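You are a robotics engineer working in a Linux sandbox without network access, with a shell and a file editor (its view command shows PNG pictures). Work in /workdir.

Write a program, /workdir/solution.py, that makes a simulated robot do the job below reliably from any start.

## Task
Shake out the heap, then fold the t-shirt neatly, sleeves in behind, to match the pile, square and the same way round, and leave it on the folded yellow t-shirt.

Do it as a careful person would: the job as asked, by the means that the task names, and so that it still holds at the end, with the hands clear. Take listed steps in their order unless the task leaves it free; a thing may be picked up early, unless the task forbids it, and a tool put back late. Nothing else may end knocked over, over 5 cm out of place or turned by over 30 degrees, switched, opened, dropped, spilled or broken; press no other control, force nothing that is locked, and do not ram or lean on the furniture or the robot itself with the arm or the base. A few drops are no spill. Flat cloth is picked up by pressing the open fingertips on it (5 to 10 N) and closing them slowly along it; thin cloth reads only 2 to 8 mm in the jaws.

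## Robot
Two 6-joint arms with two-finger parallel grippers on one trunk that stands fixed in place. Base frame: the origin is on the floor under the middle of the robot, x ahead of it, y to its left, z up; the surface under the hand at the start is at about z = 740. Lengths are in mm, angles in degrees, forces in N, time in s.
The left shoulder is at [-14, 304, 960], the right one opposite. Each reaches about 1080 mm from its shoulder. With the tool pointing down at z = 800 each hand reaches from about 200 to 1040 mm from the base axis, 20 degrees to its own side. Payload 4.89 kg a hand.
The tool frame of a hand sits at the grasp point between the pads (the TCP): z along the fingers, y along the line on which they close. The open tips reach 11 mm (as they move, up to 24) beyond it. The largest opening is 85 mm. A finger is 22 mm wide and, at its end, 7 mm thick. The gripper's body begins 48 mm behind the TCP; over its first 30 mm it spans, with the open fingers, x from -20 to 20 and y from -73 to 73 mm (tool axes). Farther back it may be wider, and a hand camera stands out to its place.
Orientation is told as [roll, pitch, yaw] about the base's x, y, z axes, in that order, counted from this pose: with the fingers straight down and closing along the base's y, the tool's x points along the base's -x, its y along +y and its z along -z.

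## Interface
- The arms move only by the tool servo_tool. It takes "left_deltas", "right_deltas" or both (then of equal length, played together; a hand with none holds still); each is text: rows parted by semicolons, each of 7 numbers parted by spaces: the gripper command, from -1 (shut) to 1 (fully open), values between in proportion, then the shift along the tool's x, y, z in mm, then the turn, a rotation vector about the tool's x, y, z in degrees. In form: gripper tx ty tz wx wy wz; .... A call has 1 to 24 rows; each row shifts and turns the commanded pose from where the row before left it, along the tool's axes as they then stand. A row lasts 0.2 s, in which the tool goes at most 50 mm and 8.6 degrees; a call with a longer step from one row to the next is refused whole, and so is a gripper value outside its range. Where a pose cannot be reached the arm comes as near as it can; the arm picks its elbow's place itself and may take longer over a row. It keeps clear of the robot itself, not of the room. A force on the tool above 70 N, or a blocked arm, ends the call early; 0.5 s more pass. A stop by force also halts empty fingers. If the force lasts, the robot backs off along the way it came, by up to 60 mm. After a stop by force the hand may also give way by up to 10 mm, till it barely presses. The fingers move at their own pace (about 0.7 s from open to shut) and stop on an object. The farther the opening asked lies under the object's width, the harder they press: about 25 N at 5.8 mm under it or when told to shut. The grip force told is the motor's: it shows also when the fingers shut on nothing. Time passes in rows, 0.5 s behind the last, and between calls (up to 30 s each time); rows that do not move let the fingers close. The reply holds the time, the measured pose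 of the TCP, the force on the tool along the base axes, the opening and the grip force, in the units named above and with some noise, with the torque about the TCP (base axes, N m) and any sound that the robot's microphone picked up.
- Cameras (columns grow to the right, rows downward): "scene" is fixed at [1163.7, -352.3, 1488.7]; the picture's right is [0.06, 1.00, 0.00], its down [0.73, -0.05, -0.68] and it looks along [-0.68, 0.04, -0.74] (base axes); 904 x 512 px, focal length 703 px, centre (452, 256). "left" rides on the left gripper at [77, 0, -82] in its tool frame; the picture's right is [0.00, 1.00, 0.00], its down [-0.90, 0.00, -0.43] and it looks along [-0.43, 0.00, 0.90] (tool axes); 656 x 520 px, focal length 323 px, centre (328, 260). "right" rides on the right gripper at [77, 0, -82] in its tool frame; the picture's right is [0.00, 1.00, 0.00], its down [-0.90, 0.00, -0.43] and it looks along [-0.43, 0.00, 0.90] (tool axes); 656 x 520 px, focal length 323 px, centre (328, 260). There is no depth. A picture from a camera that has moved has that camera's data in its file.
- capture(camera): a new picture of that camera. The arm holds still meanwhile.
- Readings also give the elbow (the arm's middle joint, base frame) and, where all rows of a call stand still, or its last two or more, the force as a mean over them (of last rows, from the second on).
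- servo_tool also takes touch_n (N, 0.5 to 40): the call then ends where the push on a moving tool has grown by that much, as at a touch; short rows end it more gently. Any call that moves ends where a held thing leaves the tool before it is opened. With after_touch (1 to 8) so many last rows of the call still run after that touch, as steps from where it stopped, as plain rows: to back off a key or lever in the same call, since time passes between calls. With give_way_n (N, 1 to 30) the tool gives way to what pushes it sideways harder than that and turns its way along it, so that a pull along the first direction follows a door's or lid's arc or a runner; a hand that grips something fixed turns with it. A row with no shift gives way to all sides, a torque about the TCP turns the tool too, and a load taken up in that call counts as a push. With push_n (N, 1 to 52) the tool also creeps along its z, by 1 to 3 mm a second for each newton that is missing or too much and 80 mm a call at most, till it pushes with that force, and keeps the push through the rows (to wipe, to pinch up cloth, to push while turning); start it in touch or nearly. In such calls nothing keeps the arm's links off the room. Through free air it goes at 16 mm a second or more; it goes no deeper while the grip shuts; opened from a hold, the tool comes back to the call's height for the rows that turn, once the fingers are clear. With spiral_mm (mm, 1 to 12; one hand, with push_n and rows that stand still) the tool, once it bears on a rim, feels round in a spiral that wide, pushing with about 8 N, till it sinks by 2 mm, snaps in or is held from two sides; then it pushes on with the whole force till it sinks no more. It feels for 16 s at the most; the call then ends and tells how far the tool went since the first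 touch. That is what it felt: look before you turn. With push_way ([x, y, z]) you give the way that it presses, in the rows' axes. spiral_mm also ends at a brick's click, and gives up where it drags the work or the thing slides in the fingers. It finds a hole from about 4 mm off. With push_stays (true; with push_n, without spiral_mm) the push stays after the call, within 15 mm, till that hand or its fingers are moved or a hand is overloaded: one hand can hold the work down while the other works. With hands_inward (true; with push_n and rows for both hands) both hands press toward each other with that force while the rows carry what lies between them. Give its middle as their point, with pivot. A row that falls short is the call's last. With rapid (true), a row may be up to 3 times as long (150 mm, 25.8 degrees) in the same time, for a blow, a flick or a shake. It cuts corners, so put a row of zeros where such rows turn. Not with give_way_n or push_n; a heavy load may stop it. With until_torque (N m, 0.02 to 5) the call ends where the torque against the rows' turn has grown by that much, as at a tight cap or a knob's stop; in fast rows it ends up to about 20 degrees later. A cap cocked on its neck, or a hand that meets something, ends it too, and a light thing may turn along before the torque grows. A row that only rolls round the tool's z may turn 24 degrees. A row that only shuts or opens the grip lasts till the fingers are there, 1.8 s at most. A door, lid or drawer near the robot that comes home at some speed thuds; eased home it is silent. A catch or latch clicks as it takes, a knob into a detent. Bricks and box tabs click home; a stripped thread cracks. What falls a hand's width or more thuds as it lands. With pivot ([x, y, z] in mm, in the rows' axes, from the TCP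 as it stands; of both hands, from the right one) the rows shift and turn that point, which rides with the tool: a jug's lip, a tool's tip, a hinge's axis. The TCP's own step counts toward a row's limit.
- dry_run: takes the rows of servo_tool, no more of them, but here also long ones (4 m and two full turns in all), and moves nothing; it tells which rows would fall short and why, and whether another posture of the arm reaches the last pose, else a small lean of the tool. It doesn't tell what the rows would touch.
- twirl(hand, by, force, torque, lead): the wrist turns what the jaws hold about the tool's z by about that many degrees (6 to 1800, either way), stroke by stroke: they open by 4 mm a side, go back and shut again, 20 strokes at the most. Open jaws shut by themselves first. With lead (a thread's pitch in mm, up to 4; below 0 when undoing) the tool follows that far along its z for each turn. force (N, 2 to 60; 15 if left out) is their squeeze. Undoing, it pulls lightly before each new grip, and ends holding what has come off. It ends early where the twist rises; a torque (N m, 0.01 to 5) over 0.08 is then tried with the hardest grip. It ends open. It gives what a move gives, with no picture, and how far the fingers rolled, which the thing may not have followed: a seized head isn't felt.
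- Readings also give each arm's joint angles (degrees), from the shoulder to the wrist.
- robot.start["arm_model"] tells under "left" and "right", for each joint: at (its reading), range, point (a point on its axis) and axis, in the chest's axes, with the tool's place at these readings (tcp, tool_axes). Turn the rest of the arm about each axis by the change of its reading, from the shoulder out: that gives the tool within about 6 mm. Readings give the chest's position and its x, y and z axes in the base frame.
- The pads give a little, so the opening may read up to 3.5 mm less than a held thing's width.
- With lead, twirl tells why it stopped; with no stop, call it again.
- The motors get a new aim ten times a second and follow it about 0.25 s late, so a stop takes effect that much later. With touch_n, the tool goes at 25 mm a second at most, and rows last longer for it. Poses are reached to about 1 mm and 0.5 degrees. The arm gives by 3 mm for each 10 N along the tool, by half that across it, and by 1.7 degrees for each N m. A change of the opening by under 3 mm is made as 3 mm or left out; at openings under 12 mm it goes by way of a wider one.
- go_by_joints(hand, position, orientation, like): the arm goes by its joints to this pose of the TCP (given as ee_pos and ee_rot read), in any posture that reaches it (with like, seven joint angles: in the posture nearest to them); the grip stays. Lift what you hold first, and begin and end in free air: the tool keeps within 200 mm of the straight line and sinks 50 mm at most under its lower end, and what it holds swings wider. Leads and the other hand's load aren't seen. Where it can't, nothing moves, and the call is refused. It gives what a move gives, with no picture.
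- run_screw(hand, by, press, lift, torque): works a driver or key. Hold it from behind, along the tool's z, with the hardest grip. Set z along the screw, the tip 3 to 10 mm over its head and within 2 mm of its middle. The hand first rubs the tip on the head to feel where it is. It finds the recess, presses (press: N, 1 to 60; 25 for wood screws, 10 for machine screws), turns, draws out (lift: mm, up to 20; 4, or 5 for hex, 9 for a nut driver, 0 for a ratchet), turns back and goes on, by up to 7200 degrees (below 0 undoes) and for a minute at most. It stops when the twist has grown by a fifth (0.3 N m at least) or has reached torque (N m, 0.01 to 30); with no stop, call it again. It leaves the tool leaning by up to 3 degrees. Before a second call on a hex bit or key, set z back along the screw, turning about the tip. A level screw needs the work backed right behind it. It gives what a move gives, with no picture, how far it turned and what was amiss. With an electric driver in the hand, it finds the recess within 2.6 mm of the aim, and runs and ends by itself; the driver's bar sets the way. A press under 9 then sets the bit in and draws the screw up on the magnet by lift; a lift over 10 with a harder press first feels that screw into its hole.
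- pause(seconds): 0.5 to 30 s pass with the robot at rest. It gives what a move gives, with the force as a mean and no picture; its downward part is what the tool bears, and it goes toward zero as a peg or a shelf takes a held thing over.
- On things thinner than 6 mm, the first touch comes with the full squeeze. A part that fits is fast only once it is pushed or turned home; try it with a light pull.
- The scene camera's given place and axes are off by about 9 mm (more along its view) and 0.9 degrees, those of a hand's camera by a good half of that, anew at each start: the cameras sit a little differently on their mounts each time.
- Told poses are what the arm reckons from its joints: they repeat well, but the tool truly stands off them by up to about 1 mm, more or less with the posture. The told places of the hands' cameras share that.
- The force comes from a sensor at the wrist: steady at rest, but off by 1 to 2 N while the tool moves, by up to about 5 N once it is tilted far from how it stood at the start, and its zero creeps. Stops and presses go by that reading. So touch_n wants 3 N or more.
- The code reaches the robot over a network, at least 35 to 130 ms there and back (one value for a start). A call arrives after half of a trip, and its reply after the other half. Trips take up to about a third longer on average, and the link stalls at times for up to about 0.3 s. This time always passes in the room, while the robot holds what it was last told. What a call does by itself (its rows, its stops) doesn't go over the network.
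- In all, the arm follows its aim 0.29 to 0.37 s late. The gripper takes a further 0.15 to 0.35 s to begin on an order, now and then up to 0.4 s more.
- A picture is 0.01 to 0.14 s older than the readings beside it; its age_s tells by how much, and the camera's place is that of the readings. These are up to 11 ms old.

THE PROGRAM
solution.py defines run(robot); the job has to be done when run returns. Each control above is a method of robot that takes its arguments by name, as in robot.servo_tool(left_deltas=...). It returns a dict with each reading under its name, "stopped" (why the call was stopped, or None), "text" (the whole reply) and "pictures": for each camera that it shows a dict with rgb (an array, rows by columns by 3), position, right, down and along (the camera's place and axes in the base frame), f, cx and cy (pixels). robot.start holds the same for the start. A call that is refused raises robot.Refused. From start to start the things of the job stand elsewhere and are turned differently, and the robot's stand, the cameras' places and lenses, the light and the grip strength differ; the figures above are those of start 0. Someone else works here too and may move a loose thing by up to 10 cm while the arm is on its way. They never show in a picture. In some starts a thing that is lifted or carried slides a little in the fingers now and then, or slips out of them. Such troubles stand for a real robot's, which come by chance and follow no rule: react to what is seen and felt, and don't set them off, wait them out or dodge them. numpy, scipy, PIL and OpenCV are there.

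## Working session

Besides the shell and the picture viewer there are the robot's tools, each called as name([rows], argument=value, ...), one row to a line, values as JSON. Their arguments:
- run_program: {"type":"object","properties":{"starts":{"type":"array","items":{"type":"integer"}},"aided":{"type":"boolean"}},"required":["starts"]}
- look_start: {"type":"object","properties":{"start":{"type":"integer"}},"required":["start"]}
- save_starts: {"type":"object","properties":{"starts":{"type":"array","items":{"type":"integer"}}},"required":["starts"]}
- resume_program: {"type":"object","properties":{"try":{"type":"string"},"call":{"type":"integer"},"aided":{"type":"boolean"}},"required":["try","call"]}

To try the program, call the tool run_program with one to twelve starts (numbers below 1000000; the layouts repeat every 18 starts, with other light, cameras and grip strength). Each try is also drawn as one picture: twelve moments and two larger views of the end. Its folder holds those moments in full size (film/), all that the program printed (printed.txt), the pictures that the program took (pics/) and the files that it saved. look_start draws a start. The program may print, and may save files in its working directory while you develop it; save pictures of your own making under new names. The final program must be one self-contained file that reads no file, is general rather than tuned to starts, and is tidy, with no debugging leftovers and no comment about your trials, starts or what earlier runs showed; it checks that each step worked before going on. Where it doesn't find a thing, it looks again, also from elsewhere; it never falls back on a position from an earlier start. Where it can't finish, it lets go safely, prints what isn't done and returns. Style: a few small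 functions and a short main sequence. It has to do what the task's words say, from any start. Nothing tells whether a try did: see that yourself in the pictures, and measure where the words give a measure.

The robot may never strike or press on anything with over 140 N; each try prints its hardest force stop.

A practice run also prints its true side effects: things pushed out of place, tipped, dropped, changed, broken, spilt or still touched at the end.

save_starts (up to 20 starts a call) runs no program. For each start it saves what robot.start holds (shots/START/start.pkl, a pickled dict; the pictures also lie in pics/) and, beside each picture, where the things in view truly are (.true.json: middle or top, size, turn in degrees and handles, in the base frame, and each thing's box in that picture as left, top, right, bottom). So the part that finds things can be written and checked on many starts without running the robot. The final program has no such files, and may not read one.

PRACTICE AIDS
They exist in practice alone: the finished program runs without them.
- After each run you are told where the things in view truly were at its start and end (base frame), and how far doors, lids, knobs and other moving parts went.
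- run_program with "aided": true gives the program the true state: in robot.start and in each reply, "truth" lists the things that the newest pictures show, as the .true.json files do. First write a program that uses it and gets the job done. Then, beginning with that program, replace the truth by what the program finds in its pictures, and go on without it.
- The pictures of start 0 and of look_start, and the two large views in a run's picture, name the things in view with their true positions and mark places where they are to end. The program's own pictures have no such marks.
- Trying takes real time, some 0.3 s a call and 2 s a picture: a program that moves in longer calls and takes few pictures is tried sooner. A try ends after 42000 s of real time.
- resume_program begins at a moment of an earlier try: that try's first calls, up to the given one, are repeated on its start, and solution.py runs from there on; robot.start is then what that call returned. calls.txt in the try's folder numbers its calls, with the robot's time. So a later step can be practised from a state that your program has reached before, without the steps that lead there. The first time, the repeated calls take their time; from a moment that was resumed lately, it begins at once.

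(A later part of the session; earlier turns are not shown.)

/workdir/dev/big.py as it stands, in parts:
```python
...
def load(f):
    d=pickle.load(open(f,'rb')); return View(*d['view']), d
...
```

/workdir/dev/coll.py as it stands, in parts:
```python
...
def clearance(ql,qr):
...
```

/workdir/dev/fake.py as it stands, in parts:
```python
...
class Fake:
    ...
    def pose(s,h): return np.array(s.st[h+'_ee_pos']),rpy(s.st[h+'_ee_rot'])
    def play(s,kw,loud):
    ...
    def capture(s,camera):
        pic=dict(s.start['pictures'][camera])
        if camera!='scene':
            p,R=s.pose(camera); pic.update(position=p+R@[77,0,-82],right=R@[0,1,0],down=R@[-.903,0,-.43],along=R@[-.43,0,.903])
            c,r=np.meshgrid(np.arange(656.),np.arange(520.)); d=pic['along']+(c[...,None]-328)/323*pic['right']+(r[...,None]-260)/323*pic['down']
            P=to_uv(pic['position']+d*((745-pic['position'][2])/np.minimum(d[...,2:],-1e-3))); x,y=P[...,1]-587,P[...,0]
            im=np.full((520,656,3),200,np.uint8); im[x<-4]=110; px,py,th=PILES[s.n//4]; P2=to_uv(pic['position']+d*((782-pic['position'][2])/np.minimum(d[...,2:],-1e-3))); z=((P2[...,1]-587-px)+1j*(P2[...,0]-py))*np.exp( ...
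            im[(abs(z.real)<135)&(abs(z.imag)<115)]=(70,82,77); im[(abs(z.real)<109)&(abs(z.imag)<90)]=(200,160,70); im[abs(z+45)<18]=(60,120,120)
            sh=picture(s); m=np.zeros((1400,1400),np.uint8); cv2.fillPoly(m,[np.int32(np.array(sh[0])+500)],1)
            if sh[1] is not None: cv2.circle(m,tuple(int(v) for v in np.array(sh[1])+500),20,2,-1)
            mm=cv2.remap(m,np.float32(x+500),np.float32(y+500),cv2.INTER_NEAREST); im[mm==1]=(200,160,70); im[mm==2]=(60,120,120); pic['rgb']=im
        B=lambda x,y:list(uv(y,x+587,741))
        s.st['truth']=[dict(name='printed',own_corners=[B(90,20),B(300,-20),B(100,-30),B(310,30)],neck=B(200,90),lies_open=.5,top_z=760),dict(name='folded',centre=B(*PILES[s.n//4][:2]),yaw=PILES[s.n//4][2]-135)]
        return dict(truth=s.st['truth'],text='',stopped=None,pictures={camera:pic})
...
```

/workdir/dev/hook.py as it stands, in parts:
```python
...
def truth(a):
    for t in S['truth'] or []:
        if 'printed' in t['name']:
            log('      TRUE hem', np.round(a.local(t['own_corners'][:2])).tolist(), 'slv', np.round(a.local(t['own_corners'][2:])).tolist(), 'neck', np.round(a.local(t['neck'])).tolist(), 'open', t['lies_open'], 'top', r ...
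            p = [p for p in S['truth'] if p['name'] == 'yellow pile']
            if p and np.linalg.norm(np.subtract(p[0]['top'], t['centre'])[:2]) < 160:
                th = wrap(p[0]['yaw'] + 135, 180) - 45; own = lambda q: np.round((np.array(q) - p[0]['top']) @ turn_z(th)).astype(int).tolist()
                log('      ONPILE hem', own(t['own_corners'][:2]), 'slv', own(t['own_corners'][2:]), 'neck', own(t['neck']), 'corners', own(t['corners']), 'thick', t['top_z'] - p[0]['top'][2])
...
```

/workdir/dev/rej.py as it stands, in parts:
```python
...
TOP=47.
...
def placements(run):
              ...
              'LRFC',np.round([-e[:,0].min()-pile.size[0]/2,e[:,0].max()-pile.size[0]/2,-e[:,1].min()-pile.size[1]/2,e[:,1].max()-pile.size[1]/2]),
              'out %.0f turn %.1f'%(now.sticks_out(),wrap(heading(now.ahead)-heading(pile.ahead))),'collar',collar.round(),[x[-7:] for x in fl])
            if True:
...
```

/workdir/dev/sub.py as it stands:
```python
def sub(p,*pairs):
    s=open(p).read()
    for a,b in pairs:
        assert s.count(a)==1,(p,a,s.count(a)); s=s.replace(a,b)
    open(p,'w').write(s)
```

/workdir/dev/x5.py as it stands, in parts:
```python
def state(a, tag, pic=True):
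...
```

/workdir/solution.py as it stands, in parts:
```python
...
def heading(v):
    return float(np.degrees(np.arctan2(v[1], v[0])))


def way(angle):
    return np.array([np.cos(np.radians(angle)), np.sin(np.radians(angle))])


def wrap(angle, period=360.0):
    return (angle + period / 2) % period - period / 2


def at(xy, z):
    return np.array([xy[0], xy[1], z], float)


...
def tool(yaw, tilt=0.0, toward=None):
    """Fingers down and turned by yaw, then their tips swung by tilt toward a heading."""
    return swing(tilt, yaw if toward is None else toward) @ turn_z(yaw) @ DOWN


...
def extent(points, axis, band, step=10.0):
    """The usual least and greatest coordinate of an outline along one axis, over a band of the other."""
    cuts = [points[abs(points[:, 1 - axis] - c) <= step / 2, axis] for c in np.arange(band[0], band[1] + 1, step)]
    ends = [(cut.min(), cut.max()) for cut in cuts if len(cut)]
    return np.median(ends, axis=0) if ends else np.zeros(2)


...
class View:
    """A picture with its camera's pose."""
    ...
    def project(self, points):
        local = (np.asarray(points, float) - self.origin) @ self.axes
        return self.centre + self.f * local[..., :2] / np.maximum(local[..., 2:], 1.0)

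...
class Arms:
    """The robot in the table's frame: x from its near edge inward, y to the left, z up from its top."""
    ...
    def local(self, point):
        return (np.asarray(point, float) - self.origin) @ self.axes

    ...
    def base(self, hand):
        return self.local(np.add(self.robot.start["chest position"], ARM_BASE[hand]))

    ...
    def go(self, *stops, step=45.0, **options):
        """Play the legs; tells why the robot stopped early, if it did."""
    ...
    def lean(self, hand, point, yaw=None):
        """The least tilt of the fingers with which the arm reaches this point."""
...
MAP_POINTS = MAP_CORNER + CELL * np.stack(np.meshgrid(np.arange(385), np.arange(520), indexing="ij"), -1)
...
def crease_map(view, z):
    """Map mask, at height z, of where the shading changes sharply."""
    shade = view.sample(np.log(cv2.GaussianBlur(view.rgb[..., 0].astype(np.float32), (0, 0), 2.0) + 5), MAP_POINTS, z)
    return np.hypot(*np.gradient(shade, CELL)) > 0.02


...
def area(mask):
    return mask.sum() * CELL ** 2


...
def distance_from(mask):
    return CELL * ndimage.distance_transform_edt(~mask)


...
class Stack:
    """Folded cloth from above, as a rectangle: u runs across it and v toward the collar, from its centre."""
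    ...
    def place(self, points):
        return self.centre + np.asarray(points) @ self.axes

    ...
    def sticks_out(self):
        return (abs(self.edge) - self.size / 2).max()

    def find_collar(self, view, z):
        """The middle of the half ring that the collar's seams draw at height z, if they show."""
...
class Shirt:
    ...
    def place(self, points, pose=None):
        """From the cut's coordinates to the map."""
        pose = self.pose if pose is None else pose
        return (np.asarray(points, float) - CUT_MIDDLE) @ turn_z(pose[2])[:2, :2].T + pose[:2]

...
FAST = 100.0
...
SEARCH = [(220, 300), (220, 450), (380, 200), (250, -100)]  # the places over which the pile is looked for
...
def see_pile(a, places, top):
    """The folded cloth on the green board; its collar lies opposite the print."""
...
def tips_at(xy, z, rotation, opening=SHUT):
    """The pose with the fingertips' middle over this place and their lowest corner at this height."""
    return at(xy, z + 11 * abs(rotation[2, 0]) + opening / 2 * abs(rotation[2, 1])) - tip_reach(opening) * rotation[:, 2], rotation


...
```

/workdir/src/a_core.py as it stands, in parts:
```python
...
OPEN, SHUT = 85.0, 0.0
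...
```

View /tmp/a.png

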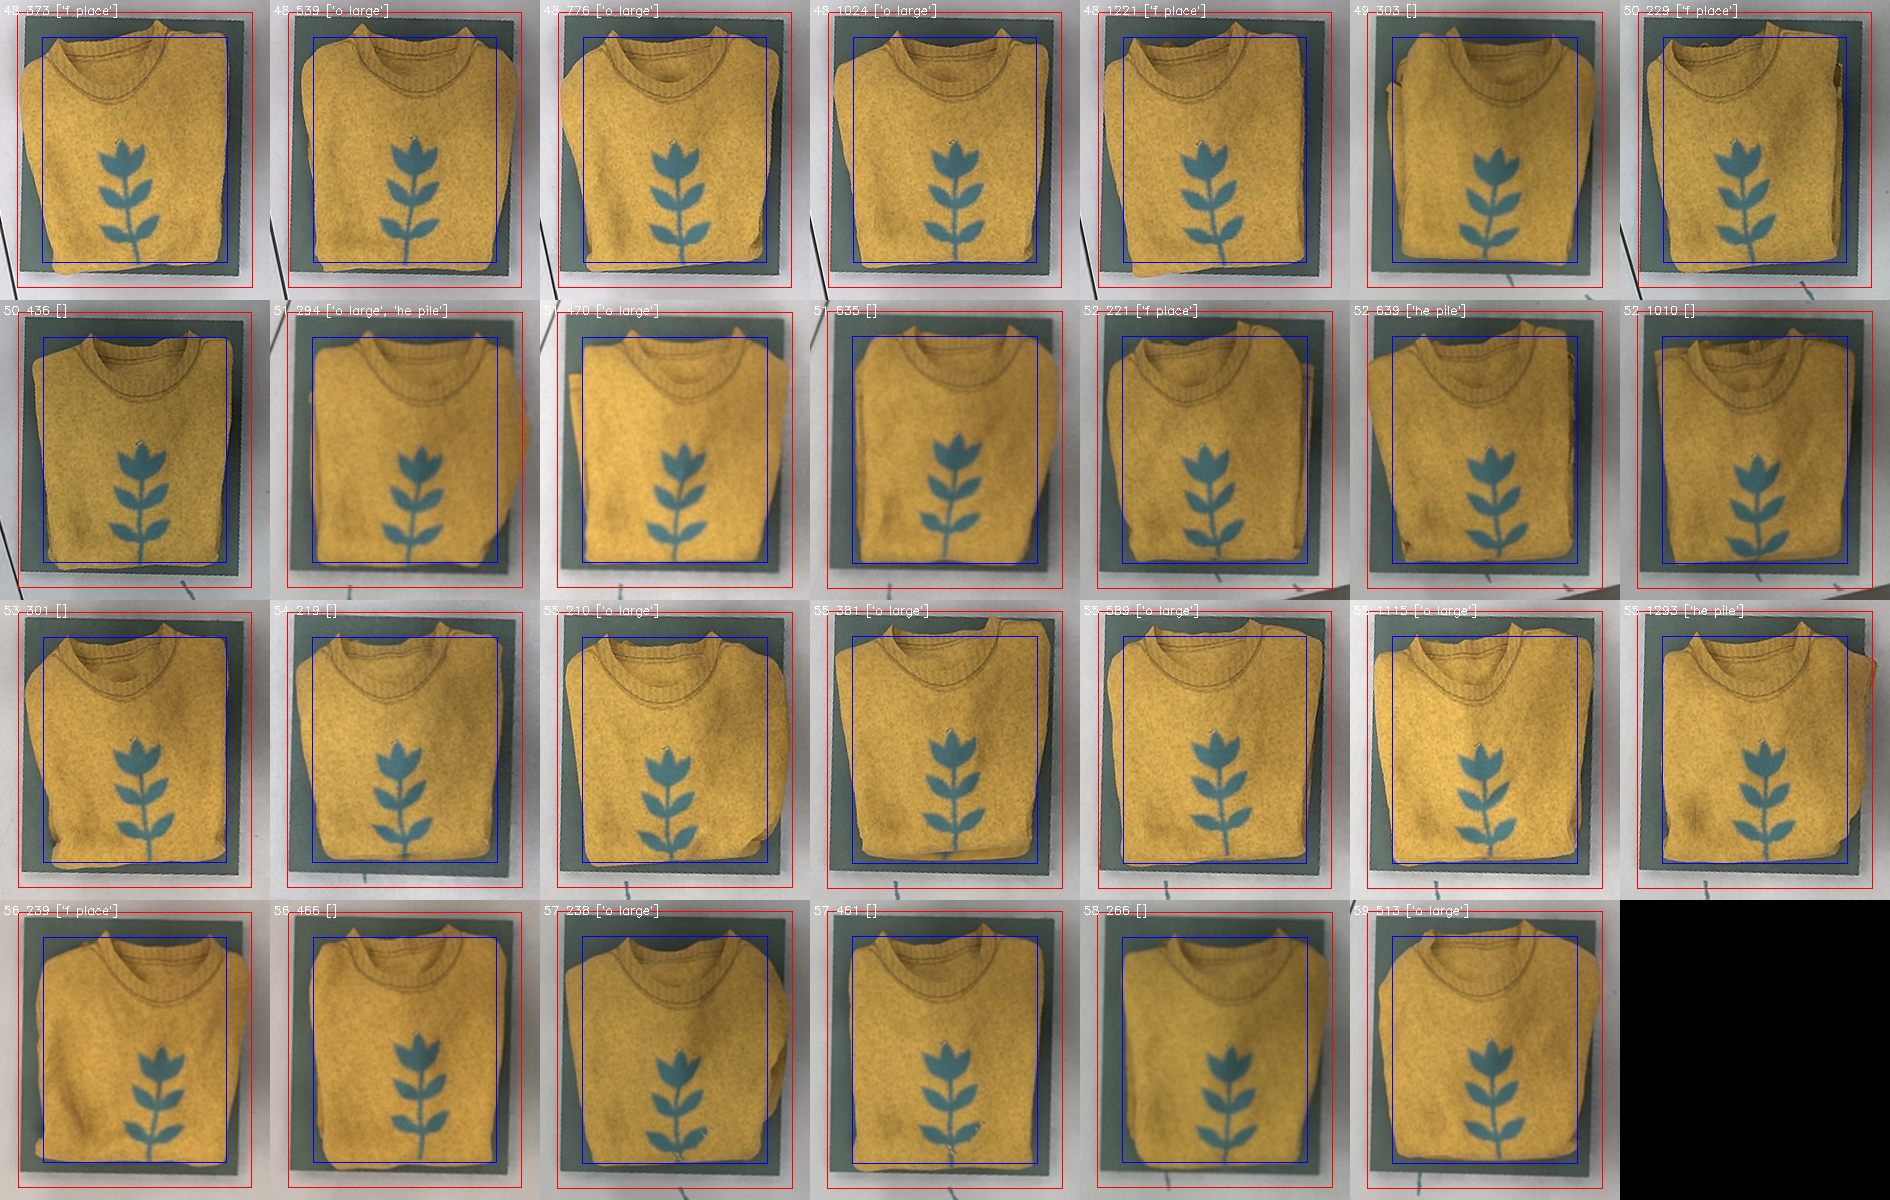

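```bash
cd /workdir; cat dev/sheet.py | head -60; for x in 55:210 50:229 57:238 51:294 56:239 52:221 54:219; do s=${x%:*}; n=${x#*:}; echo $s $(grep "^$n " runs/031_start$s/calls.txt); done; ls runs/031_start55/pics | head -60 | tr '\n' ' '; python3 dev/rej.py /tmp/b.png runs/030_start*
```

```text
#!/usr/bin/env python3
# sheet.py out cols scale run[:first-last|:n,n,n]... : the run's pictures as ortho views in the table's frame
import sys
argv=sys.argv; __name__='x'
exec(open('/workdir/dev/ends.py').read()); exec(open('/workdir/src/c_look.py').read())
num=lambda f:int(f.split('/')[-1].split('_')[0])
_fr={}
def frame(run):
    if run not in _fr:
        class A: origin,axes=SURFACE*UP,np.eye(3)
        fs=pics(run)
        set_frame(A,*table_edge(view(fs[0],A.origin,A.axes),np.arange(-80,80,1.0),np.arange(300,800,4.0),6)[1:])
        set_frame(A,*table_edge(view(fs[4],A.origin,A.axes),np.arange(-3,3,0.1),np.arange(-30,30,1.0),1)[1:])
        _fr[run]=A.origin,A.axes
    return _fr[run]
def ortho(v,s,xr=(-30,520),yr=(-340,420),z=4):
    X,Y=np.meshgrid(np.arange(xr[1],xr[0],-1/s),np.arange(yr[1],yr[0],-1/s),indexing='ij')
    px=v.project(np.dstack([X,Y,np.full(X.shape,z)])).astype(np.float32)
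    rgb=v.rgb if s>.6 else cv2.GaussianBlur(v.rgb,(0,0),.3/s)
    return cv2.remap(rgb,px[...,0],px[...,1],cv2.INTER_CUBIC)[...,::-1].copy()
def times(run):
    return {int(l.split()[0]):(float(l.split()[1]),l.split()[3]) for l in open(run+'/calls.txt') if l[0].isdigit()}
def captures(run):
    t=times(run); return [f for f in pics(run) if num(f) in t and t[num(f)][1]=='capture']
if argv[0].endswith('sheet.py'):
    ims=[]
    for spec in argv[4:]:
        run,_,sel=spec.partition(':'); t=times(run); fs=pics(run)
        if '-' in sel: lo,hi=map(int,sel.split('-')); fs=[f for f in fs if lo<=num(f)<=hi]
        elif sel: fs=[f for f in fs if num(f) in map(int,sel.split(','))]
        s=float(argv[3])
        for f in fs:
            im=ortho(view(f,*frame(run)),s,*(((-30,450),(-300,280)) if s>=.5 else ()))
            cv2.putText(im,'%s %d %.0fs'%(run[-2:],num(f),t.get(num(f),(0,))[0]),(3,12),0,.4,(255,0,0),1); ims.append(im)
    cv2.imwrite(argv[1],tile(ims,int(argv[2])))
55 210 389.6 s servo_tool
50 229 441.1 s servo_tool
57 238 446.6 s servo_tool
51 294 561.7 s dry_run
56 239 456.8 s dry_run
52 221 424.2 s servo_tool
54
000_left.json 000_left.png 000_right.json 000_right.png 000_scene.json 000_scene.png 002_right.json 002_right.png 003_right.json 003_right.png 005_right.json 005_right.png 008_right.json 008_right.png 009_right.json 009_right.png 015_right.json 015_right.png 017_right.json 017_right.png 024_right.json 024_right.png 026_right.json 026_right.png 028_right.json 028_right.png 031_right.json 031_right.png 042_right.json 042_right.png 054_right.json 054_right.png 074_right.json 074_right.png 091_right.json 091_right.png 1005_right.json 1005_right.png 1007_right.json 1007_right.png 1009_right.json 1009_right.png 1023_right.json 1023_right.png 1025_right.json 1025_right.png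 1027_right.json 1027_right.png 1035_right.json 1035_right.png 1044_right.json 1044_right.png 1052_right.json 1052_right.png 1060_right.json 1060_right.png 1069_right.json 1069_right.png 1079_right.json 1079_right.png 36  256     pile [187. 228.] packet [169. 231.] more [31. -1.] LRFC [ 7. 28. -1.  2.] out 12 turn -2.3 collar [31. -6.] ['o large', 'he pile', 'f place']
36  537     pile [188. 227.] packet [162. 249.] more [39. 28.] LRFC [14. 29. 12. 13.] out 14 turn -1.7 collar [-1. 11.] ['o large', 'he pile', 'cks out']
36  833     pile [187. 228.] packet [159. 240.] more [26. 12.] LRFC [14. 15.  6.  8.] out 8 turn 0.1 collar [-11.   2.] ['o large']
37  265 END pile [188. 227.] packet [159. 231.] more [8. 3.] LRFC [ 3.  7. -3.  6.] out 7 turn -0.3 collar [-9. -2.] []
38  411 END pile [189. 227.] packet [162. 246.] more [20. 21.] LRFC [ 8. 17.  9. 13.] out 9 turn -0.2 collar [2. 8.] []
39  211 END pile [187. 225.] packet [162. 228.] more [16.  5.] LRFC [ 7. 13. -3.  7.] out 7 turn -1.6 collar [-1. -2.] []
40  394 END pile [188. 228.] packet [156. 233.] more [17. 12.] LRFC [ 3. 18.  3.  7.] out 9 turn -2.3 collar [3. 6.] []
41  293     pile [189. 227.] packet [171. 232.] more [27.  8.] LRFC [15. 17.  1.  7.] out 10 turn -1.3 collar [-10.   6.] ['o large']
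41  488 END pile [188. 228.] packet [169. 224.] more [21.  8.] LRFC [11. 13. -2. 11.] out 8 turn -0.2 collar [-12.   5.] []
42  211 END pile [189. 226.] packet [173. 253.] more [14. 19.] LRFC [17.  3. 11. 17.] out 5 turn 3.4 collar [-11.  11.] []
43  293     pile [189. 226.] packet [164. 230.] more [26.  3.] LRFC [ 4. 26.  4. -1.] out 8 turn -0.1 collar [20. -5.] ['o large', 'he pile']
43  583     pile [189. 227.] packet [172. 237.] more [11. 12.] LRFC [17.  1.  8. 12.] out 5 turn 3.7 collar [-35.   6.] ['f place']
43  747 END pile [189. 226.] packet [172. 244.] more [ 8. 17.] LRFC [14. -2. 12. 14.] out 5 turn 3.8 collar [-20.   3.] []
44  195     pile [188. 229.] packet [177. 247.] more [11. 17.] LRFC [18. -1. 12. 14.] out 5 turn 4.2 collar [-38.   4.] ['f place']
44  408 END pile [190. 227.] packet [148. 241.] more [ 2. 16.] LRFC [ 1.  5.  4. 12.] out 6 turn -0.8 collar [5. 7.] []
45  277     pile [188. 226.] packet [167. 243.] more [26. 21.] LRFC [12. 20.  4. 13.] out 11 turn -2.6 collar [ 3. 10.] ['o large']
45  682     pile [188. 226.] packet [156. 229.] more [12.  7.] LRFC [-1. 18. -1.  2.] out 7 turn -3.6 collar [28. -3.] ['f place']
45  923 END pile [188. 226.] packet [167. 246.] more [ 7. 15.] LRFC [ 5.  7.  5. 13.] out 6 turn 0.8 collar [-0.  3.] []
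46  358     pile [186. 226.] packet [168. 249.] more [34. 17.] LRFC [14. 22.  9.  8.] out 14 turn -0.6 collar [18.  4.] ['o large', 'cks out']
46  638     pile [187. 226.] packet [164. 237.] more [37.  9.] LRFC [16. 25.  5.  3.] out 9 turn -1.4 collar [22. -3.] ['o large', 'he pile']
46  880 END pile [187. 226.] packet [162. 237.] more [20. 18.] LRFC [10. 14.  7. 12.] out 12 turn -0.2 collar [-1.  1.] []
47  244 END pile [186. 225.] packet [158. 229.] more [17. 13.] LRFC [ 2. 20. -3. 12.] out 5 turn -3.5 collar [7. 4.] []
```

```bash
cd /workdir; cp solution.py /tmp/solution031.py; cp -r src /tmp/src031
cat > dev/mkres.py <<'EOF'
#!/usr/bin/env python3
# mkres.py run n : constants for a resume after that placement -> dev/r0.py
import sys,base64,zlib
A2=sys.argv; sys.argv=['x']
exec(open('/workdir/dev/rej.py').read())
for n,last,pile,packet,now,a,j in placements(A2[1]):
    if n==int(A2[2]):
        pk=lambda m:base64.b64encode(zlib.compress(np.packbits(m).tobytes())).decode()
        open('/workdir/dev/r0.py','w').write(f'''
import base64, zlib
_un = lambda s: np.unpackbits(np.frombuffer(zlib.decompress(base64.b64decode(s)), np.uint8))[:385 * 520].reshape(385, 520) > 0
def restore(robot):
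    a = Arms(robot); a.origin = np.array({a.origin.tolist()}); a.axes = np.array({a.axes.tolist()}); a.lens_shift = np.array({a.lens_shift.tolist()}); a.wide = False
    pile = Stack(_un({pk(pile.mask)!r}), _un({pk(pile.printed)!r}), {pile.ahead.tolist()}); pile.top = {TOP}
    return a, pile
''')
        print(pile.centre,heading(pile.ahead),pile.size,a.origin)
EOF
python3 dev/mkres.py runs/031_start55 210; sed -n 195,212p runs/031_start55/calls.txt; cat runs/031_start55/pics/210_right.json; grep -h "felt" runs/029_start*/log.txt | head -30; grep -h FRAME runs/029_start*/log.txt; grep -h "STACK.*flaws" runs/029_start*/log.txt | cut -c1-120
```

```text
[209.97585789 361.45550442] 9.712156767588038 [184.29333603 225.60010029] [ 422.23027959 -413.47843845  740.        ]
195 353.5 s servo_tool
196 355.1 s servo_tool
197 358.2 s servo_tool
198 362.8 s servo_tool
199 365.9 s servo_tool
200 367.6 s servo_tool
201 368.7 s servo_tool
202 370.7 s servo_tool
203 370.8 s capture
204 371.1 s dry_run
205 374.1 s servo_tool
206 375.6 s servo_tool
207 377.2 s servo_tool
208 383.1 s servo_tool
209 385.6 s servo_tool
210 389.6 s servo_tool
211 391.5 s servo_tool
212 391.6 s dry_run
{"position": [824.5, -305.5, 1236.6], "right": [0.7144, -0.6997, -0.006], "down": [-0.677, -0.6932, 0.247], "along": [-0.177, -0.1723, -0.969], "f": 323.0, "cx": 328.0, "cy": 260.0, "age_s": 0.029}felt (array([372., -14.]), 30, -30) -0.6219860862214937
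felt (array([181.8, 367.4]), 110, 0) 50.29999999999991
felt (array([192., 370.]), np.float64(105.29999999999991), -10) 62.19999999999989
felt (array([186., 366.]), np.float64(105.29999999999991), -10) 61.099999999999866
felt (array([374.,   2.]), 30, -30) -0.8219860862215427
felt (array([222.5, 399.9]), 110, 0) 46.29999999999991
felt (array([228., 406.]), np.float64(101.29999999999991), -10) 59.99999999999996
felt (array([364.,   0.]), 30, -30) -0.7219860862215199
felt (array([202. , 383.9]), 110, 0) 49.899999999999935
felt (array([210., 382.]), np.float64(104.89999999999993), -10) 49.899999999999935
felt (array([366., -18.]), 30, -30) 0.27801391377848006
felt (array([239. , 410.3]), 110, 0) 49.899999999999935
felt (array([242., 414.]), np.float64(104.89999999999993), -10) 61.299999999999905
felt (array([382.,  -4.]), 30, -30) -0.8219860862215427
felt (array([186.4, 396.5]), 110, 0) 50.2
felt (array([190., 400.]), np.float64(105.2), -10) 59.2
felt (array([370., -16.]), 30, -30) -0.3219860862215391
felt (array([212.5, 412.1]), 110, 0) 47.7
felt (array([222., 416.]), np.float64(102.7), -10) 61.99999999999996
felt (array([372., -14.]), 30, -30) 0.2780139137787039
felt (array([223.5, 386.2]), 110, 0) 47.099999999999966
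felt (array([240., 386.]), np.float64(102.09999999999997), -10) 58.2999999999999
felt (array([368., -16.]), 30, -30) -0.5219860862215882
felt (array([176.7, 362. ]), 110, 0) 50.49999999999996
felt (array([180., 360.]), np.float64(105.49999999999996), -10) 62.90000000000005
felt (array([374., -12.]), 30, -30) -0.0219860862215846
felt (array([244.7, 394.9]), 110, 0) 45.800000000000026
felt (array([264., 396.]), np.float64(100.80000000000003), -10) 59.90000000000005
felt (array([360.,  -8.]), 30, -30) -0.9219860862215654
felt (array([235.7, 397.6]), 110, 0) 50.399999999999935
FRAME -45.00000000000001 [583.    0.  739.4] lens [-3.1  3.1 -3.2]
FRAME -45.70000000000001 [583.   -0.  739.2] lens [4.5 5.3 1.6]
FRAME -45.6 [586.   -0.  739.3] lens [  3.8  -0.3 -10.8]
FRAME -44.9 [585.    0.  740.3] lens [-5.2 -3.  -7. ]
FRAME -45.00000000000001 [584.   -0.  739.2] lens [-3.3  1.  -6.3]
FRAME -45.3 [581.    0.  739.7] lens [0.6 3.5 3.9]
FRAME -44.400000000000006 [583.   -0.  740.3] lens [-1.9  1.3 -3.1]
FRAME -45.00000000000001 [582.    0.  739.5] lens [ 5.5  7.3 -1.4]
FRAME -45.00000000000001 [582.   0. 740.] lens [2.  6.9 4.7]
FRAME -44.7 [587.    0.  739.1] lens [  4.9  -3.3 -11.4]
FRAME -45.20000000000001 [586.   -0.  739.4] lens [ 0.2  9.5 -6.8]
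FRAME -45.20000000000001 [586.    0.  739.3] lens [ 4.   2.9 -6.2]
STACK ['see_pile', 'flaws', 'hooked'] [188.2 369.8] 9.2 [188.7 230.8] out 3 print 1536.0 [ -8.2 -59.4] W [-89  85] [-89 
STACK ['see_pile', 'flaws', 'hooked'] [183.  366.1] 7.9 [197.  230.8] out 13 print 1576.0 [ -5.3 -45.2] W [-93  82] [-94
STACK ['see_pile', 'flaws', 'hooked'] [189.5 363. ] 5.5 [193.5 243.5] out 9 print 1564.0 [ -2.5 -46.3] W [-89  90] [-92 
STACK ['see_pile', 'flaws', 'hooked'] [227.2 404.7] 6.2 [201.4 239.3] out 14 print 1516.0 [  1.2 -50.7] W [-85  89] [-92
STACK ['see_pile', 'flaws', 'hooked'] [225.7 398.1] 3.4 [202.8 243. ] out 5 print 1444.0 [  8.7 -40.4] W [-96  89] [-96 
STACK ['see_pile', 'flaws', 'hooked'] [209.2 386.6] -11.8 [203.  229.9] out 7 print 1540.0 [  4.3 -57.4] W [-94  91] [-9
STACK ['see_pile', 'flaws', 'hooked'] [240.4 414.7] -11.8 [196.1 236.4] out 10 print 1488.0 [  5.2 -45.7] W [-92  93] [-
STACK ['see_pile', 'flaws', 'hooked'] [190.8 398.6] -7.6 [207.2 240.6] out 6 print 1428.0 [ 10.5 -48. ] W [-93  89] [-98
STACK ['see_pile', 'flaws', 'hooked'] [190.4 400.1] -6.2 [195.7 236.3] out 7 print 1400.0 [ -2.  -40.3] W [-92  89] [-95
STACK ['see_pile', 'flaws', 'hooked'] [213. 417.] -12.1 [189.6 239.4] out 7 print 1588.0 [ -4.4 -45.5] W [-93  88] [-91 
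STACK ['see_pile', 'flaws', 'hooked'] [214.8 412.3] -14.5 [194.1 238.2] out 8 print 1604.0 [ 10.8 -44.8] W [-90  87] [-9
STACK ['see_pile', 'flaws', 'hooked'] [234.  380.7] 20.3 [205.4 239.4] out 13 print 1344.0 [-12.8 -47.8] W [-94  77] [-9
STACK ['see_pile', 'flaws', 'hooked'] [226.5 390.1] 22.8 [204.4 236.9] out 8 print 1480.0 [ -4.6 -44.6] W [-94  87] [-99
STACK ['see_pile', 'flaws', 'hooked'] [178.9 360.7] -10.4 [184.7 224.3] out 5 print 1520.0 [ -2.2 -50.8] W [-90  85] [-9
STACK ['see_pile', 'flaws', 'hooked'] [183.  362.9] -10.4 [203.1 238.3] out 7 print 1468.0 [  0.3 -45.3] W [-88  82] [-9
STACK ['see_pile', 'flaws', 'hooked'] [249.6 398.3] -7.6 [185.2 234.3] out 12 print 1544.0 [ 10. -44.] W [-91  88] [-91 
STACK ['see_pile', 'flaws', 'hooked'] [244.5 393.2] -23.0 [198.3 256.6] out 6 print 1548.0 [  1.7 -36.5] W [-88  87] [-9
STACK ['see_pile', 'flaws', 'hooked'] [243.8 398.3] -23.8 [190.6 231. ] out 8 print 1460.0 [  7.9 -45.2] W [-84  90] [-9
STACK ['see_pile', 'flaws', 'hooked'] [182.1 394.2] -5.4 [195.2 235.1] out 5 print 1432.0 [  1.6 -55.1] W [-89  88] [-94
STACK ['see_pile', 'flaws', 'hooked'] [183.1 387.7] -6.2 [197.3 242.8] out 6 print 1460.0 [ -0.9 -44.7] W [-93  85] [-95
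STACK ['see_pile', 'flaws', 'hooked'] [181.3 405.7] -1.4 [189.9 236.4] out 9 print 1516.0 [  3.7 -42.9] W [-88  85] [-90
STACK ['see_pile', 'flaws', 'hooked'] [181.3 406.8] -0.9 [198.1 247.3] out 5 print 1580.0 [  8.5 -39.9] W [-94  86] [-97
```

```bash
cd /workdir; cat > dev/cap.py <<'EOF'
import sys,glob
for spec in sys.argv[1:]:
    run,n=spec.split(':'); n=int(n)
    fs=sorted(int(f.split('/')[-1].split('_')[0]) for f in glob.glob(run+'/pics/*_right.png'))[1:]
    caps=[l.split()[:2] for l in open(run+'/calls.txt') if 'capture' in l]
    print(spec,len(fs),len(caps),caps[fs.index(n)])
EOF
python3 dev/cap.py runs/031_start55:210 runs/031_start50:229 runs/031_start57:238 runs/031_start52:221 runs/031_start56:239 runs/030_start44:195 runs/030_start36:256 runs/030_start45:277; sed -n 212,262p runs/031_start55/calls.txt | tr '\n' ';'
```

```text
runs/031_start55:210 144 144 ['176', '313.1']
runs/031_start50:229 50 50 ['192', '359.9']
runs/031_start57:238 52 52 ['201', '369.5']
runs/031_start52:221 109 109 ['184', '343.2']
runs/031_start56:239 52 52 ['202', '378.7']
runs/030_start44:195 47 47 ['162', '298.2']
runs/030_start36:256 116 116 ['216', '408.0']
runs/030_start45:277 96 96 ['236', '447.7']
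212 391.6 s dry_run;213 395.7 s servo_tool;214 397.2 s servo_tool;215 398.3 s servo_tool;216 401.1 s servo_tool;217 401.2 s capture;218 401.5 s dry_run;219 404.7 s servo_tool;220 406.4 s servo_tool;221 408.0 s servo_tool;222 410.1 s servo_tool;223 412.8 s servo_tool;224 415.9 s servo_tool;225 417.9 s servo_tool;226 418.0 s dry_run;227 422.2 s servo_tool;228 423.9 s servo_tool;229 425.0 s servo_tool;230 427.8 s servo_tool;231 427.9 s capture;232 428.2 s dry_run;233 431.2 s servo_tool;234 432.9 s servo_tool;235 434.4 s servo_tool;236 437.4 s servo_tool;237 440.7 s servo_tool;238 442.5 s servo_tool;239 444.7 s servo_tool;240 444.8 s dry_run;241 448.7 s servo_tool;242 450.4 s servo_tool;243 451.5 s servo_tool;244 453.4 s servo_tool;245 453.5 s capture;246 455.1 s servo_tool;247 455.1 s capture;248 456.5 s servo_tool;249 456.6 s capture;250 458.7 s servo_tool;251 460.3 s servo_tool;252 462.0 s servo_tool;253 464.5 s servo_tool;254 465.8 s servo_tool;255 467.6 s servo_tool;256 470.0 s servo_tool;257 470.1 s capture;258 472.4 s servo_tool;259 473.9 s servo_tool;260 475.6 s servo_tool;261 478.1 s servo_tool;262 479.4 s servo_tool;
```

```bash
cd /workdir; cat > /tmp/t.py <<'EOF'
exec(open('solution.py').read()); exec(open('dev/r0.py').read())
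class R: start={'chest position':[0,0,960]}
a,pile=restore(R)
print(a.base('right'),a.base('left'))
for c,h in (((210,361),10),((245,415),-23),((240,412),-12),((235,398),22),((180,405),0)):
    ax=np.array([way(h-90),way(h)])
    print(c,h,[[int(a.lean('right',at(c+np.array((u,v))@ax,60),h-90)) for v in (-80,0,90)] for u in (-150,150)])
EOF
python3 /tmp/t.py; python3 - <<'EOF'
import pickle,glob
for f in sorted(glob.glob('/workdir/shots/*/start.pkl'))[:18]:
    print(pickle.load(open(f,'rb'))['chest position'],end=' ')
EOF
```

```text
[-254.24074096 -258.09872501  220.        ] [-841.95794699  342.05832588  220.        ]
(210, 361) 10 [[0, 8, 24], [0, 0, 0]]
(245, 415) -23 [[32, 38, 52], [0, 0, 0]]
(240, 412) -12 [[24, 32, 52], [0, 0, 0]]
(235, 398) 22 [[0, 12, 34], [0, 0, 0]]
(180, 405) 0 [[8, 18, 32], [0, 0, 0]]
[-0.1, 0.1, 960.2] [0.0, 0.2, 959.9] [-0.0, -0.1, 960.0] [-0.1, -0.2, 960.0] [-0.0, -0.0, 960.1] [0.1, -0.1, 960.1] [-0.0, -0.1, 959.9] [0.0, 0.0, 960.0] [0.2, 0.1, 960.0] [-0.2, 0.1, 960.0] [-0.0, 0.1, 960.1] [0.0, -0.0, 959.7] [0.0, 0.0, 960.1] [0.2, 0.1, 960.0] [0.0, -0.1, 960.0] [0.2, -0.1, 960.2] [-0.2, -0.1, 960.1] [-0.1, 0.1, 960.1] 
```

```bash
cd /workdir; cat > dev/r1.py <<'EOF'
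import time
np.set_printoptions(precision=1, suppress=True, linewidth=200)
T0 = time.time(); N = [0]
def show(st, v, z, s=1.2, rects=((0, (255, 0, 0)), (25, (0, 0, 255)))):
    U, V = np.meshgrid(np.arange(-140, 140, 1 / s), np.arange(155, -150, -1 / s))
    g = st.place(np.dstack([U, V])); px = v.project(np.dstack([g, np.full(U.shape, z)])).astype(np.float32)
    im = cv2.remap(v.rgb, px[..., 0], px[..., 1], cv2.INTER_CUBIC)[..., ::-1].copy()
    for d, c in rects:
        w, h = st.size / 2 + d; cv2.rectangle(im, (int((140 - w) * s), int((155 - h) * s)), (int((140 + w) * s), int((155 + h) * s)), c, 1)
    return im
def scene(a, pile, tag):
    r = a.robot.capture(camera='scene'); p = r['pictures']['scene']; N[0] += 1
    v = View(p['rgb'], a.local(p['position']), a.axes.T @ np.array([p['right'], p['down'], p['along']], float).T, p['f'], np.array([p['cx'], p['cy']]))
    c = v.project(at(pile.centre, 60)); s = 0.0021 * np.linalg.norm(v.origin - at(pile.centre, 60)) * 500 / p['f']
    im = cv2.warpAffine(p['rgb'][..., ::-1], np.array([[s, 0, 168 - s * c[0]], [0, s, 183 - s * c[1]]]), (336, 366), flags=cv2.INTER_CUBIC)
    cv2.putText(im, tag, (3, 14), 0, .5, (255, 0, 0), 1); cv2.imwrite('m%02d.png' % N[0], im)
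    for t in r.get('truth') or []:
        if 'printed' in t['name']:
            own = lambda q: np.round(np.c_[pile.own(a.local(np.atleast_2d(q))[:, :2]), a.local(np.atleast_2d(q))[:, 2] - pile.top]).astype(int).tolist()
            print('      TRUE hem', own(t['own_corners'][:2]), 'slv', own(t['own_corners'][2:]), 'neck', own(t['neck']), 'corners', own(t['corners']), 'thick', round(t['top_z'] - a.origin[2] - pile.top))
def measure(a, pile, tag):
    now = see_pile(a, [pile.centre, *SEARCH], pile.top + 18); e = pile.own(now.place(now.edge)); N[0] += 1
    collar = now.find_collar(now.view, pile.top + 8); collar = pile.centre if collar is None else collar
    own = now.own(MAP_POINTS) - now.own(collar)
    plain = ((distance_from(~now.mask) > 28) & (distance_from(now.printed) > 13) & (np.linalg.norm(own + (0, 20), axis=-1) > 72) & ((abs(own[..., 0]) > 16) | (own[..., 1] > -150)))
    print('%-10s t=%.0f wall=%.0f' % (tag, a.state['clock'], time.time() - T0), 'more', (np.ptp(now.edge, axis=0) - np.ptp(pile.edge, axis=0)).round(),
          'LRFC', np.round([-e[:, 0].min() - pile.size[0] / 2, e[:, 0].max() - pile.size[0] / 2, -e[:, 1].min() - pile.size[1] / 2, e[:, 1].max() - pile.size[1] / 2]),
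          'out %.0f turn %.1f' % (now.sticks_out(), wrap(heading(now.ahead) - heading(pile.ahead))), 'collar', (pile.own(collar) - (0, pile.size[1] / 2)).round(),
          'crease', area(crease_map(now.view, pile.top + 8) & plain), 'W', *[extent(e, 0, (v - 5, v + 5)).round().astype(int) for v in (-90, -45, 0, 45, 80)])
    im = show(pile, now.view, pile.top + 8); cv2.putText(im, tag, (3, 14), 0, .5, (255, 0, 0), 1); cv2.imwrite('m%02d.png' % N[0], im)
    now.collar = collar
    return now
def force(a): return np.array(a.state['right_contact_force']) @ a.axes
EOF
cat > dev/r2.py <<'EOF'
def push_side(a, pile, now, side, tag, to=3.0, z=-2.0, opening=36.0):
    e = pile.own(now.place(now.edge)); out = side * e[:, 0]
    v = np.clip(np.median(e[out > out.max() - 4, 1]), -70, 70); yaw = heading(pile.ahead) - 90
    rotation = a.pose('right', at(pile.place((side * (out.max() + 19), v)), pile.top + 40), yaw)[1]
    def stop(u, z, **k): return {'right': (*tips_at(pile.place((side * (u + 11), v)), pile.top + z, rotation, opening), opening), **k}
    print('push', side, v, 'lean', np.degrees(np.arccos(-rotation[2, 2])).round())
    print(a.go(stop(out.max() + 8, 40, step=FAST), stop(out.max() + 8, z, step=25), stop(pile.size[0] / 2 + to, z, step=8)), force(a))
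    scene(a, pile, tag)
    a.go(stop(pile.size[0] / 2 + to + 15, z, step=15), stop(pile.size[0] / 2 + to + 15, 45, step=30))
def run(robot):
    a, pile = restore(robot); scene(a, pile, 'start')
    now = measure(a, pile, 'start')
    for k, side in enumerate((-1, 1)):
        push_side(a, pile, now, side, 'push%d' % side); now = measure(a, pile, 'push%d' % side)
    scene(a, pile, 'end')
EOF
cat > dev/rb.sh <<'EOF'
#!/bin/bash
cd /workdir; cat src/*.py dev/r0.py dev/r1.py dev/r2.py > solution.py; python3 -c "import ast;ast.parse(open('solution.py').read())"; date
EOF
cat > dev/rv.py <<'EOF'
import sys,glob,cv2,numpy as np
d=sys.argv[1] if len(sys.argv)>1 else sorted(glob.glob('/workdir/runs/*'))[-1]
ims=[cv2.resize(cv2.imread(f),(336,366)) for f in sorted(glob.glob(d+'/m*.png'))]
ims+=[ims[0]*0]*(-len(ims)%5)
cv2.imwrite('/tmp/a.png',np.vstack([np.hstack(ims[k:k+5]) for k in range(0,len(ims),5)])); print(d)
EOF
chmod +x dev/rb.sh; dev/rb.sh; cat dev/fake.py | head -80
```

```text
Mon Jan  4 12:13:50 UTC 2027
"""Kinematic stand-in for the robot: checks rows and reach, replays a fixed picture."""
import sys; exec(open('/workdir/dev/coll.py').read())
HALF=[(0,0),(155,0),(159,256),(195,245),(205,340),(132,386),(52,425),(30,415),(0,411)]; POLY=np.array(HALF+[(-u,v) for u,v in HALF[-2:0:-1]],float)
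def put(P,c,ang,up=False):
    R=Rot.from_euler('z',ang-90,degrees=True).as_matrix()[:2,:2]; return (np.array(P)-(0,0))@R.T+c,((np.mean(P,0)@R.T+c) if up else None)
HEAP=([(110,-50),(290,-60),(300,110),(200,130),(100,100)],None); KITE=([(115,180),(160,0),(390,-235),(330,0)],None); TRI=[(155,0),(159,256),(195,245),(243,325),(132,386),(52,425),(0,411),(-52,425),(-132,386),(-243,325),(-195,245),(-159,256)]
DIAG=([(100,200),(200,-140),(300,-150),(560,-50)],None); TEE=[(155,0),(159,256),(240,300),(-240,300),(-159,256),(-155,0)]
STRIP=[(-72,0),(72,0),(86,200),(92,404),(52,425),(0,411),(-52,425),(-92,404),(-86,200)]; PACK=[(-86,190),(86,190),(92,404),(52,425),(0,411),(-52,425),(-92,404)]
def picture(s):
    import inspect; names=[f.function for f in inspect.stack()]; Q=0; end=-1 if Q else 1
    c,ang=((250+30*(s.n//2%2),175),-98) if Q else ((190+30*(s.n//2%2),-225),82)
    if 'see_packet' in names: return put(PACK,(160,85+203),-90,not Q)
    if 'slide_nearer' in names: return put(STRIP,c,ang)
    if 'slide_nearer' in names or 'fold_in_half' in names: return put(STRIP,(160,c[1]),-90 if Q else 90)
    if 'fold_flap' in names: s.f=getattr(s,'f',0)+1; return put(POLY,c,ang)
    if 'spread' not in names: return put(POLY,c,ang) if 'fold' in names else HEAP
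    s.k+=1; return ([HEAP,KITE,put(TRI,(500,-160+290),200-0) and put(np.array(TRI)*(-1,1),(490,90),200) and (lambda P:(np.array(P[0])+(95,200)-P[0][9],None))(put(TRI,(0,0),200)),put(TEE,(200,-165),60,bool(Q))]+[put(POLY,c,ang)]*9)[s.k-1]
PILES=[(220,390,8),(250,410,-24),(170,365,20),(250,400,20)]
class Fake:
    class Refused(Exception): pass
    def __init__(s, start=0):
        s.start=pickle.load(open(f'/workdir/shots/{start}/start.pkl','rb')); s.st=dict(s.start)
        s.q={h:np.array(s.start[h+'_joint angles'])[J] for h in K}; s.k=0; s.n=start
    def pose(s,h): return np.array(s.st[h+'_ee_pos']),rpy(s.st[h+'_ee_rot'])
    def play(s,kw,loud):
        rows={h:[np.array(r.split(),float) for r in kw[h+'_deltas'].split(';')] for h in K if h+'_deltas' in kw}
        P={h:s.pose(h) for h in K}; q=dict(s.q); n=len(next(iter(rows.values()))); assert n<=24 and all(len(r)==n for r in rows.values()); m=3 if kw.get('rapid') else 1; bad=None
        T=lambda p:np.round((p-OR)@AX)
        for i in range(n):
            for h in rows:
                r=rows[h][i]; p,R=P[h]
                if loud: assert np.linalg.norm(r[1:4])<=50*m and np.linalg.norm(r[4:])<=8.6*m and abs(r[0])<=1,r
                p=p+R@r[1:4]; R=R@Rot.from_rotvec(r[4:],degrees=True).as_matrix(); P[h]=p,R; q[h],e=K[h].ik(p,R,q[h])
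                if e>3 or q[h][2]<8 or q[h][2]>160: bad=bad or 'REACH %s %s %s err %.0f'%(h,T(p),np.round(q[h]),e)
            c=clearance(q['left'],q['right'])
            if c<(-10 if loud else -15): bad=bad or 'CLEAR %.0f L%s R%s'%(c,T(P['left'][0]),T(P['right'][0]))
        if bad and loud: print('  !!',bad)
        return rows,P,q,n,bad
    def servo_tool(s,**kw):
        if kw.get('touch_n')==3.5:
            rr=kw['right_deltas'].split(';'); d=np.linalg.norm(s.pose('left')[0]-s.pose('right')[0]); most=d+sum(np.linalg.norm(np.array(r.split(),float)[1:4]) for r in rr); k=max(1,len(rr)-6)
            for h in K: kw[h+'_deltas']=';'.join(kw[h+'_deltas'].split(';')[:k])
        stop=None
        if kw.get('touch_n',0)>3:
            h=[k for k in kw if k.endswith('deltas')][0]; p,R=s.pose(h[:-7]); t=(p+23*R[:,2]-OR)@AX; lev=51 if t[1]>290 else 0; kw[h]=';'.join(kw[h].split(';')[:max(1,int(round((t[2]-lev)/5)))]); stop='changed by as much'
        rows,P,s.q,n,bad=s.play(kw,True)
        for h in rows:
            p,R=P[h]; s.st[h+'_ee_pos']=list(p); s.st[h+'_ee_rot']=list(to_rpy(R)); s.st[h+'_grip_width']=max(3,(rows[h][-1][0]+1)*42.5); s.st[h+'_joint angles']=list(np.insert(s.q[h],2,0))
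        s.st['clock']+=n*.2+.6
        return dict(s.st,stopped=stop,pictures={},text='')
    def dry_run(s,**kw):
        bad=s.play(kw,False)[-1]; return dict(text='rows fall short: '+bad if bad else 'every row is in reach',stopped=None)
    def pause(s,seconds): return dict(s.st,stopped=None,pictures={})
    def capture(s,camera):
        pic=dict(s.start['pictures'][camera])
        if camera!='scene':
            p,R=s.pose(camera); pic.update(position=p+R@[77,0,-82],right=R@[0,1,0],down=R@[-.903,0,-.43],along=R@[-.43,0,.903])
            c,r=np.meshgrid(np.arange(656.),np.arange(520.)); d=pic['along']+(c[...,None]-328)/323*pic['right']+(r[...,None]-260)/323*pic['down']
            P=to_uv(pic['position']+d*((745-pic['position'][2])/np.minimum(d[...,2:],-1e-3))); x,y=P[...,1]-587,P[...,0]
            im=np.full((520,656,3),200,np.uint8); im[x<-4]=110; px,py,th=PILES[s.n//4]; P2=to_uv(pic['position']+d*((782-pic['position'][2])/np.minimum(d[...,2:],-1e-3))); z=((P2[...,1]-587-px)+1j*(P2[...,0]-py))*np.exp(-1j*np.radians(th))
            im[(abs(z.real)<135)&(abs(z.imag)<115)]=(70,82,77); im[(abs(z.real)<109)&(abs(z.imag)<90)]=(200,160,70); im[abs(z+45)<18]=(60,120,120)
            sh=picture(s); m=np.zeros((1400,1400),np.uint8); cv2.fillPoly(m,[np.int32(np.array(sh[0])+500)],1)
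            if sh[1] is not None: cv2.circle(m,tuple(int(v) for v in np.array(sh[1])+500),20,2,-1)
            mm=cv2.remap(m,np.float32(x+500),np.float32(y+500),cv2.INTER_NEAREST); im[mm==1]=(200,160,70); im[mm==2]=(60,120,120); pic['rgb']=im
        B=lambda x,y:list(uv(y,x+587,741))
        s.st['truth']=[dict(name='printed',own_corners=[B(90,20),B(300,-20),B(100,-30),B(310,30)],neck=B(200,90),lies_open=.5,top_z=760),dict(name='folded',centre=B(*PILES[s.n//4][:2]),yaw=PILES[s.n//4][2]-135)]
        return dict(truth=s.st['truth'],text='',stopped=None,pictures={camera:pic})
if __name__=='__main__':
    import os; os.makedirs('/tmp/fk',exist_ok=True); os.chdir('/tmp/fk'); g={}; exec(open('/workdir/solution.py').read(),g)
    for st in sys.argv[1:]: print('==',st); g['run'](Fake(int(st)))
```

```bash
cd /workdir; sed -i "s/neck=B(200,90),/neck=B(200,90),corners=[B(1,1)],/" dev/fake.py; python3 dev/fake.py 1
```

```text
== 1
      TRUE hem [[323, -181, -46], [400, 19, -46]] slv [[374, -180, -46], [352, 37, -46]] neck [[273, -60, -46]] corners [[325, -272, -46]] thick -27
start      t=3 wall=0 more [-12. -12.] LRFC [ 18. -19. -22.  16.] out 1 turn -2.4 collar [   0. -113.] crease 0.0 W [-31  60] [-110   67] [-108   69] [-106   70] [-105   72]
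push -1 -36.24055216981895 lean 0.0
  !! CLEAR -18 L[-128.  205.  259.] R[151. 491. 109.]
None [0. 0. 0.]
      TRUE hem [[323, -181, -46], [400, 19, -46]] slv [[374, -180, -46], [352, 37, -46]] neck [[273, -60, -46]] corners [[325, -272, -46]] thick -27
  !! CLEAR -20 L[-128.  205.  259.] R[153. 483.  67.]
  !! CLEAR -11 L[-128.  205.  259.] R[153. 483. 114.]
push-1     t=8 wall=0 more [-12. -12.] LRFC [ 18. -19. -22.  16.] out 1 turn -2.4 collar [   0. -113.] crease 0.0 W [-31  60] [-110   67] [-108   69] [-106   70] [-105   72]
push 1 70.0 lean 0.0
None [0. 0. 0.]
      TRUE hem [[323, -181, -46], [400, 19, -46]] slv [[374, -180, -46], [352, 37, -46]] neck [[273, -60, -46]] corners [[325, -272, -46]] thick -27
push1      t=13 wall=1 more [-12. -12.] LRFC [ 18. -19. -22.  16.] out 1 turn -2.3 collar [   0. -113.] crease 0.0 W [-31  60] [-110   67] [-108   69] [-106   70] [-105   72]
      TRUE hem [[323, -181, -46], [400, 19, -46]] slv [[374, -180, -46], [352, 37, -46]] neck [[273, -60, -46]] corners [[325, -272, -46]] thick -27
```

```bash
cd /workdir; cat > /tmp/t.py <<'EOF'
import sys; __name__='x'
exec(open('dev/fake.py').read())
g={}; exec(open('solution.py').read(),g); at,tool,way,tips_at=g['at'],g['tool'],g['way'],g['tips_at']
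for park in ((-130,200,260,-10,25),(-200,300,260,0,25),(-230,380,260,0,25),(-230,380,200,0,10)):
  f=Fake(1); a,pile=g['restore'](f)
  g['look_down'](a,(300,-25),480,-90)
  a.go({'left':(np.array(park[:3],float),tool(*park[3:]))}); print(park,f.q['left'].round())
  for c,h in (((210,361),10),((245,415),-23),((235,398),22),((180,405),0)):
    ax=np.array([way(h-90),way(h)]); out=[]
    for v in (-70,0,70):
        xy=c+np.array((-135,v))@ax; R=a.pose('right',at(xy,70),h-90)[1]
        rows=a.rows([{'right':(at(c,300),tool(-90))},{'right':tips_at(xy,45,R,36)}],140)
        _,P,q,n,bad=f.play({'right_deltas':g['as_text'](rows['right'])},False)
        out.append((round(np.degrees(np.arccos(-R[2,2]))),round(clearance(q['left'],q['right'])),(bad or '')[:5]))
    print('   ',c,h,out)
EOF
python3 /tmp/t.py
```

```text
(-130, 200, 260, -10, 25) [ 43.  23.  93. 141.  85. -10.]
    (210, 361) 10 [(0, -21, 'CLEAR'), (6, -20, 'CLEAR'), (16, -7, '')]
    (245, 415) -23 [(28, -27, 'CLEAR'), (32, -6, ''), (38, 15, '')]
    (235, 398) 22 [(0, -32, 'CLEAR'), (10, -29, 'CLEAR'), (26, -19, 'CLEAR')]
    (180, 405) 0 [(6, -43, 'CLEAR'), (14, -32, 'CLEAR'), (24, -16, 'CLEAR')]
(-200, 300, 260, 0, 25) [ 35.  13. 107. 145.  86.  -9.]
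    (210, 361) 10 [(0, 77, ''), (6, 88, ''), (16, 99, '')]
    (245, 415) -23 [(28, 75, ''), (32, 100, ''), (38, 125, '')]
    (235, 398) 22 [(0, 68, ''), (10, 76, ''), (26, 85, '')]
    (180, 405) 0 [(6, 54, ''), (14, 72, ''), (24, 89, '')]
(-230, 380, 260, 0, 25) [ 25.   9. 112. 145.  82. -18.]
    (210, 361) 10 [(0, 154, ''), (6, 161, ''), (16, 175, '')]
    (245, 415) -23 [(28, 150, ''), (32, 176, ''), (38, 203, '')]
    (235, 398) 22 [(0, 144, ''), (10, 150, ''), (26, 161, '')]
    (180, 405) 0 [(6, 128, ''), (14, 146, ''), (24, 164, '')]
(-230, 380, 200, 0, 10) [ 27.  17. 105. 131.  87. -17.]
    (210, 361) 10 [(0, 154, ''), (6, 158, ''), (16, 172, '')]
    (245, 415) -23 [(28, 148, ''), (32, 173, ''), (38, 200, '')]
    (235, 398) 22 [(0, 142, ''), (10, 147, ''), (26, 158, '')]
    (180, 405) 0 [(6, 127, ''), (14, 143, ''), (24, 161, '')]
```

```bash
cd /workdir; python3 - <<'EOF'
exec(open('dev/sub.py').read())
sub('dev/r1.py',("import time\n","import time\nPARK = (np.array([-200.0, 300.0, 260.0]), tool(0, 25), OPEN)\n"))
EOF
dev/rb.sh; python3 dev/fake.py 1 | grep -c '!!'
```

```text
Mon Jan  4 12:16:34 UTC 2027
0
```

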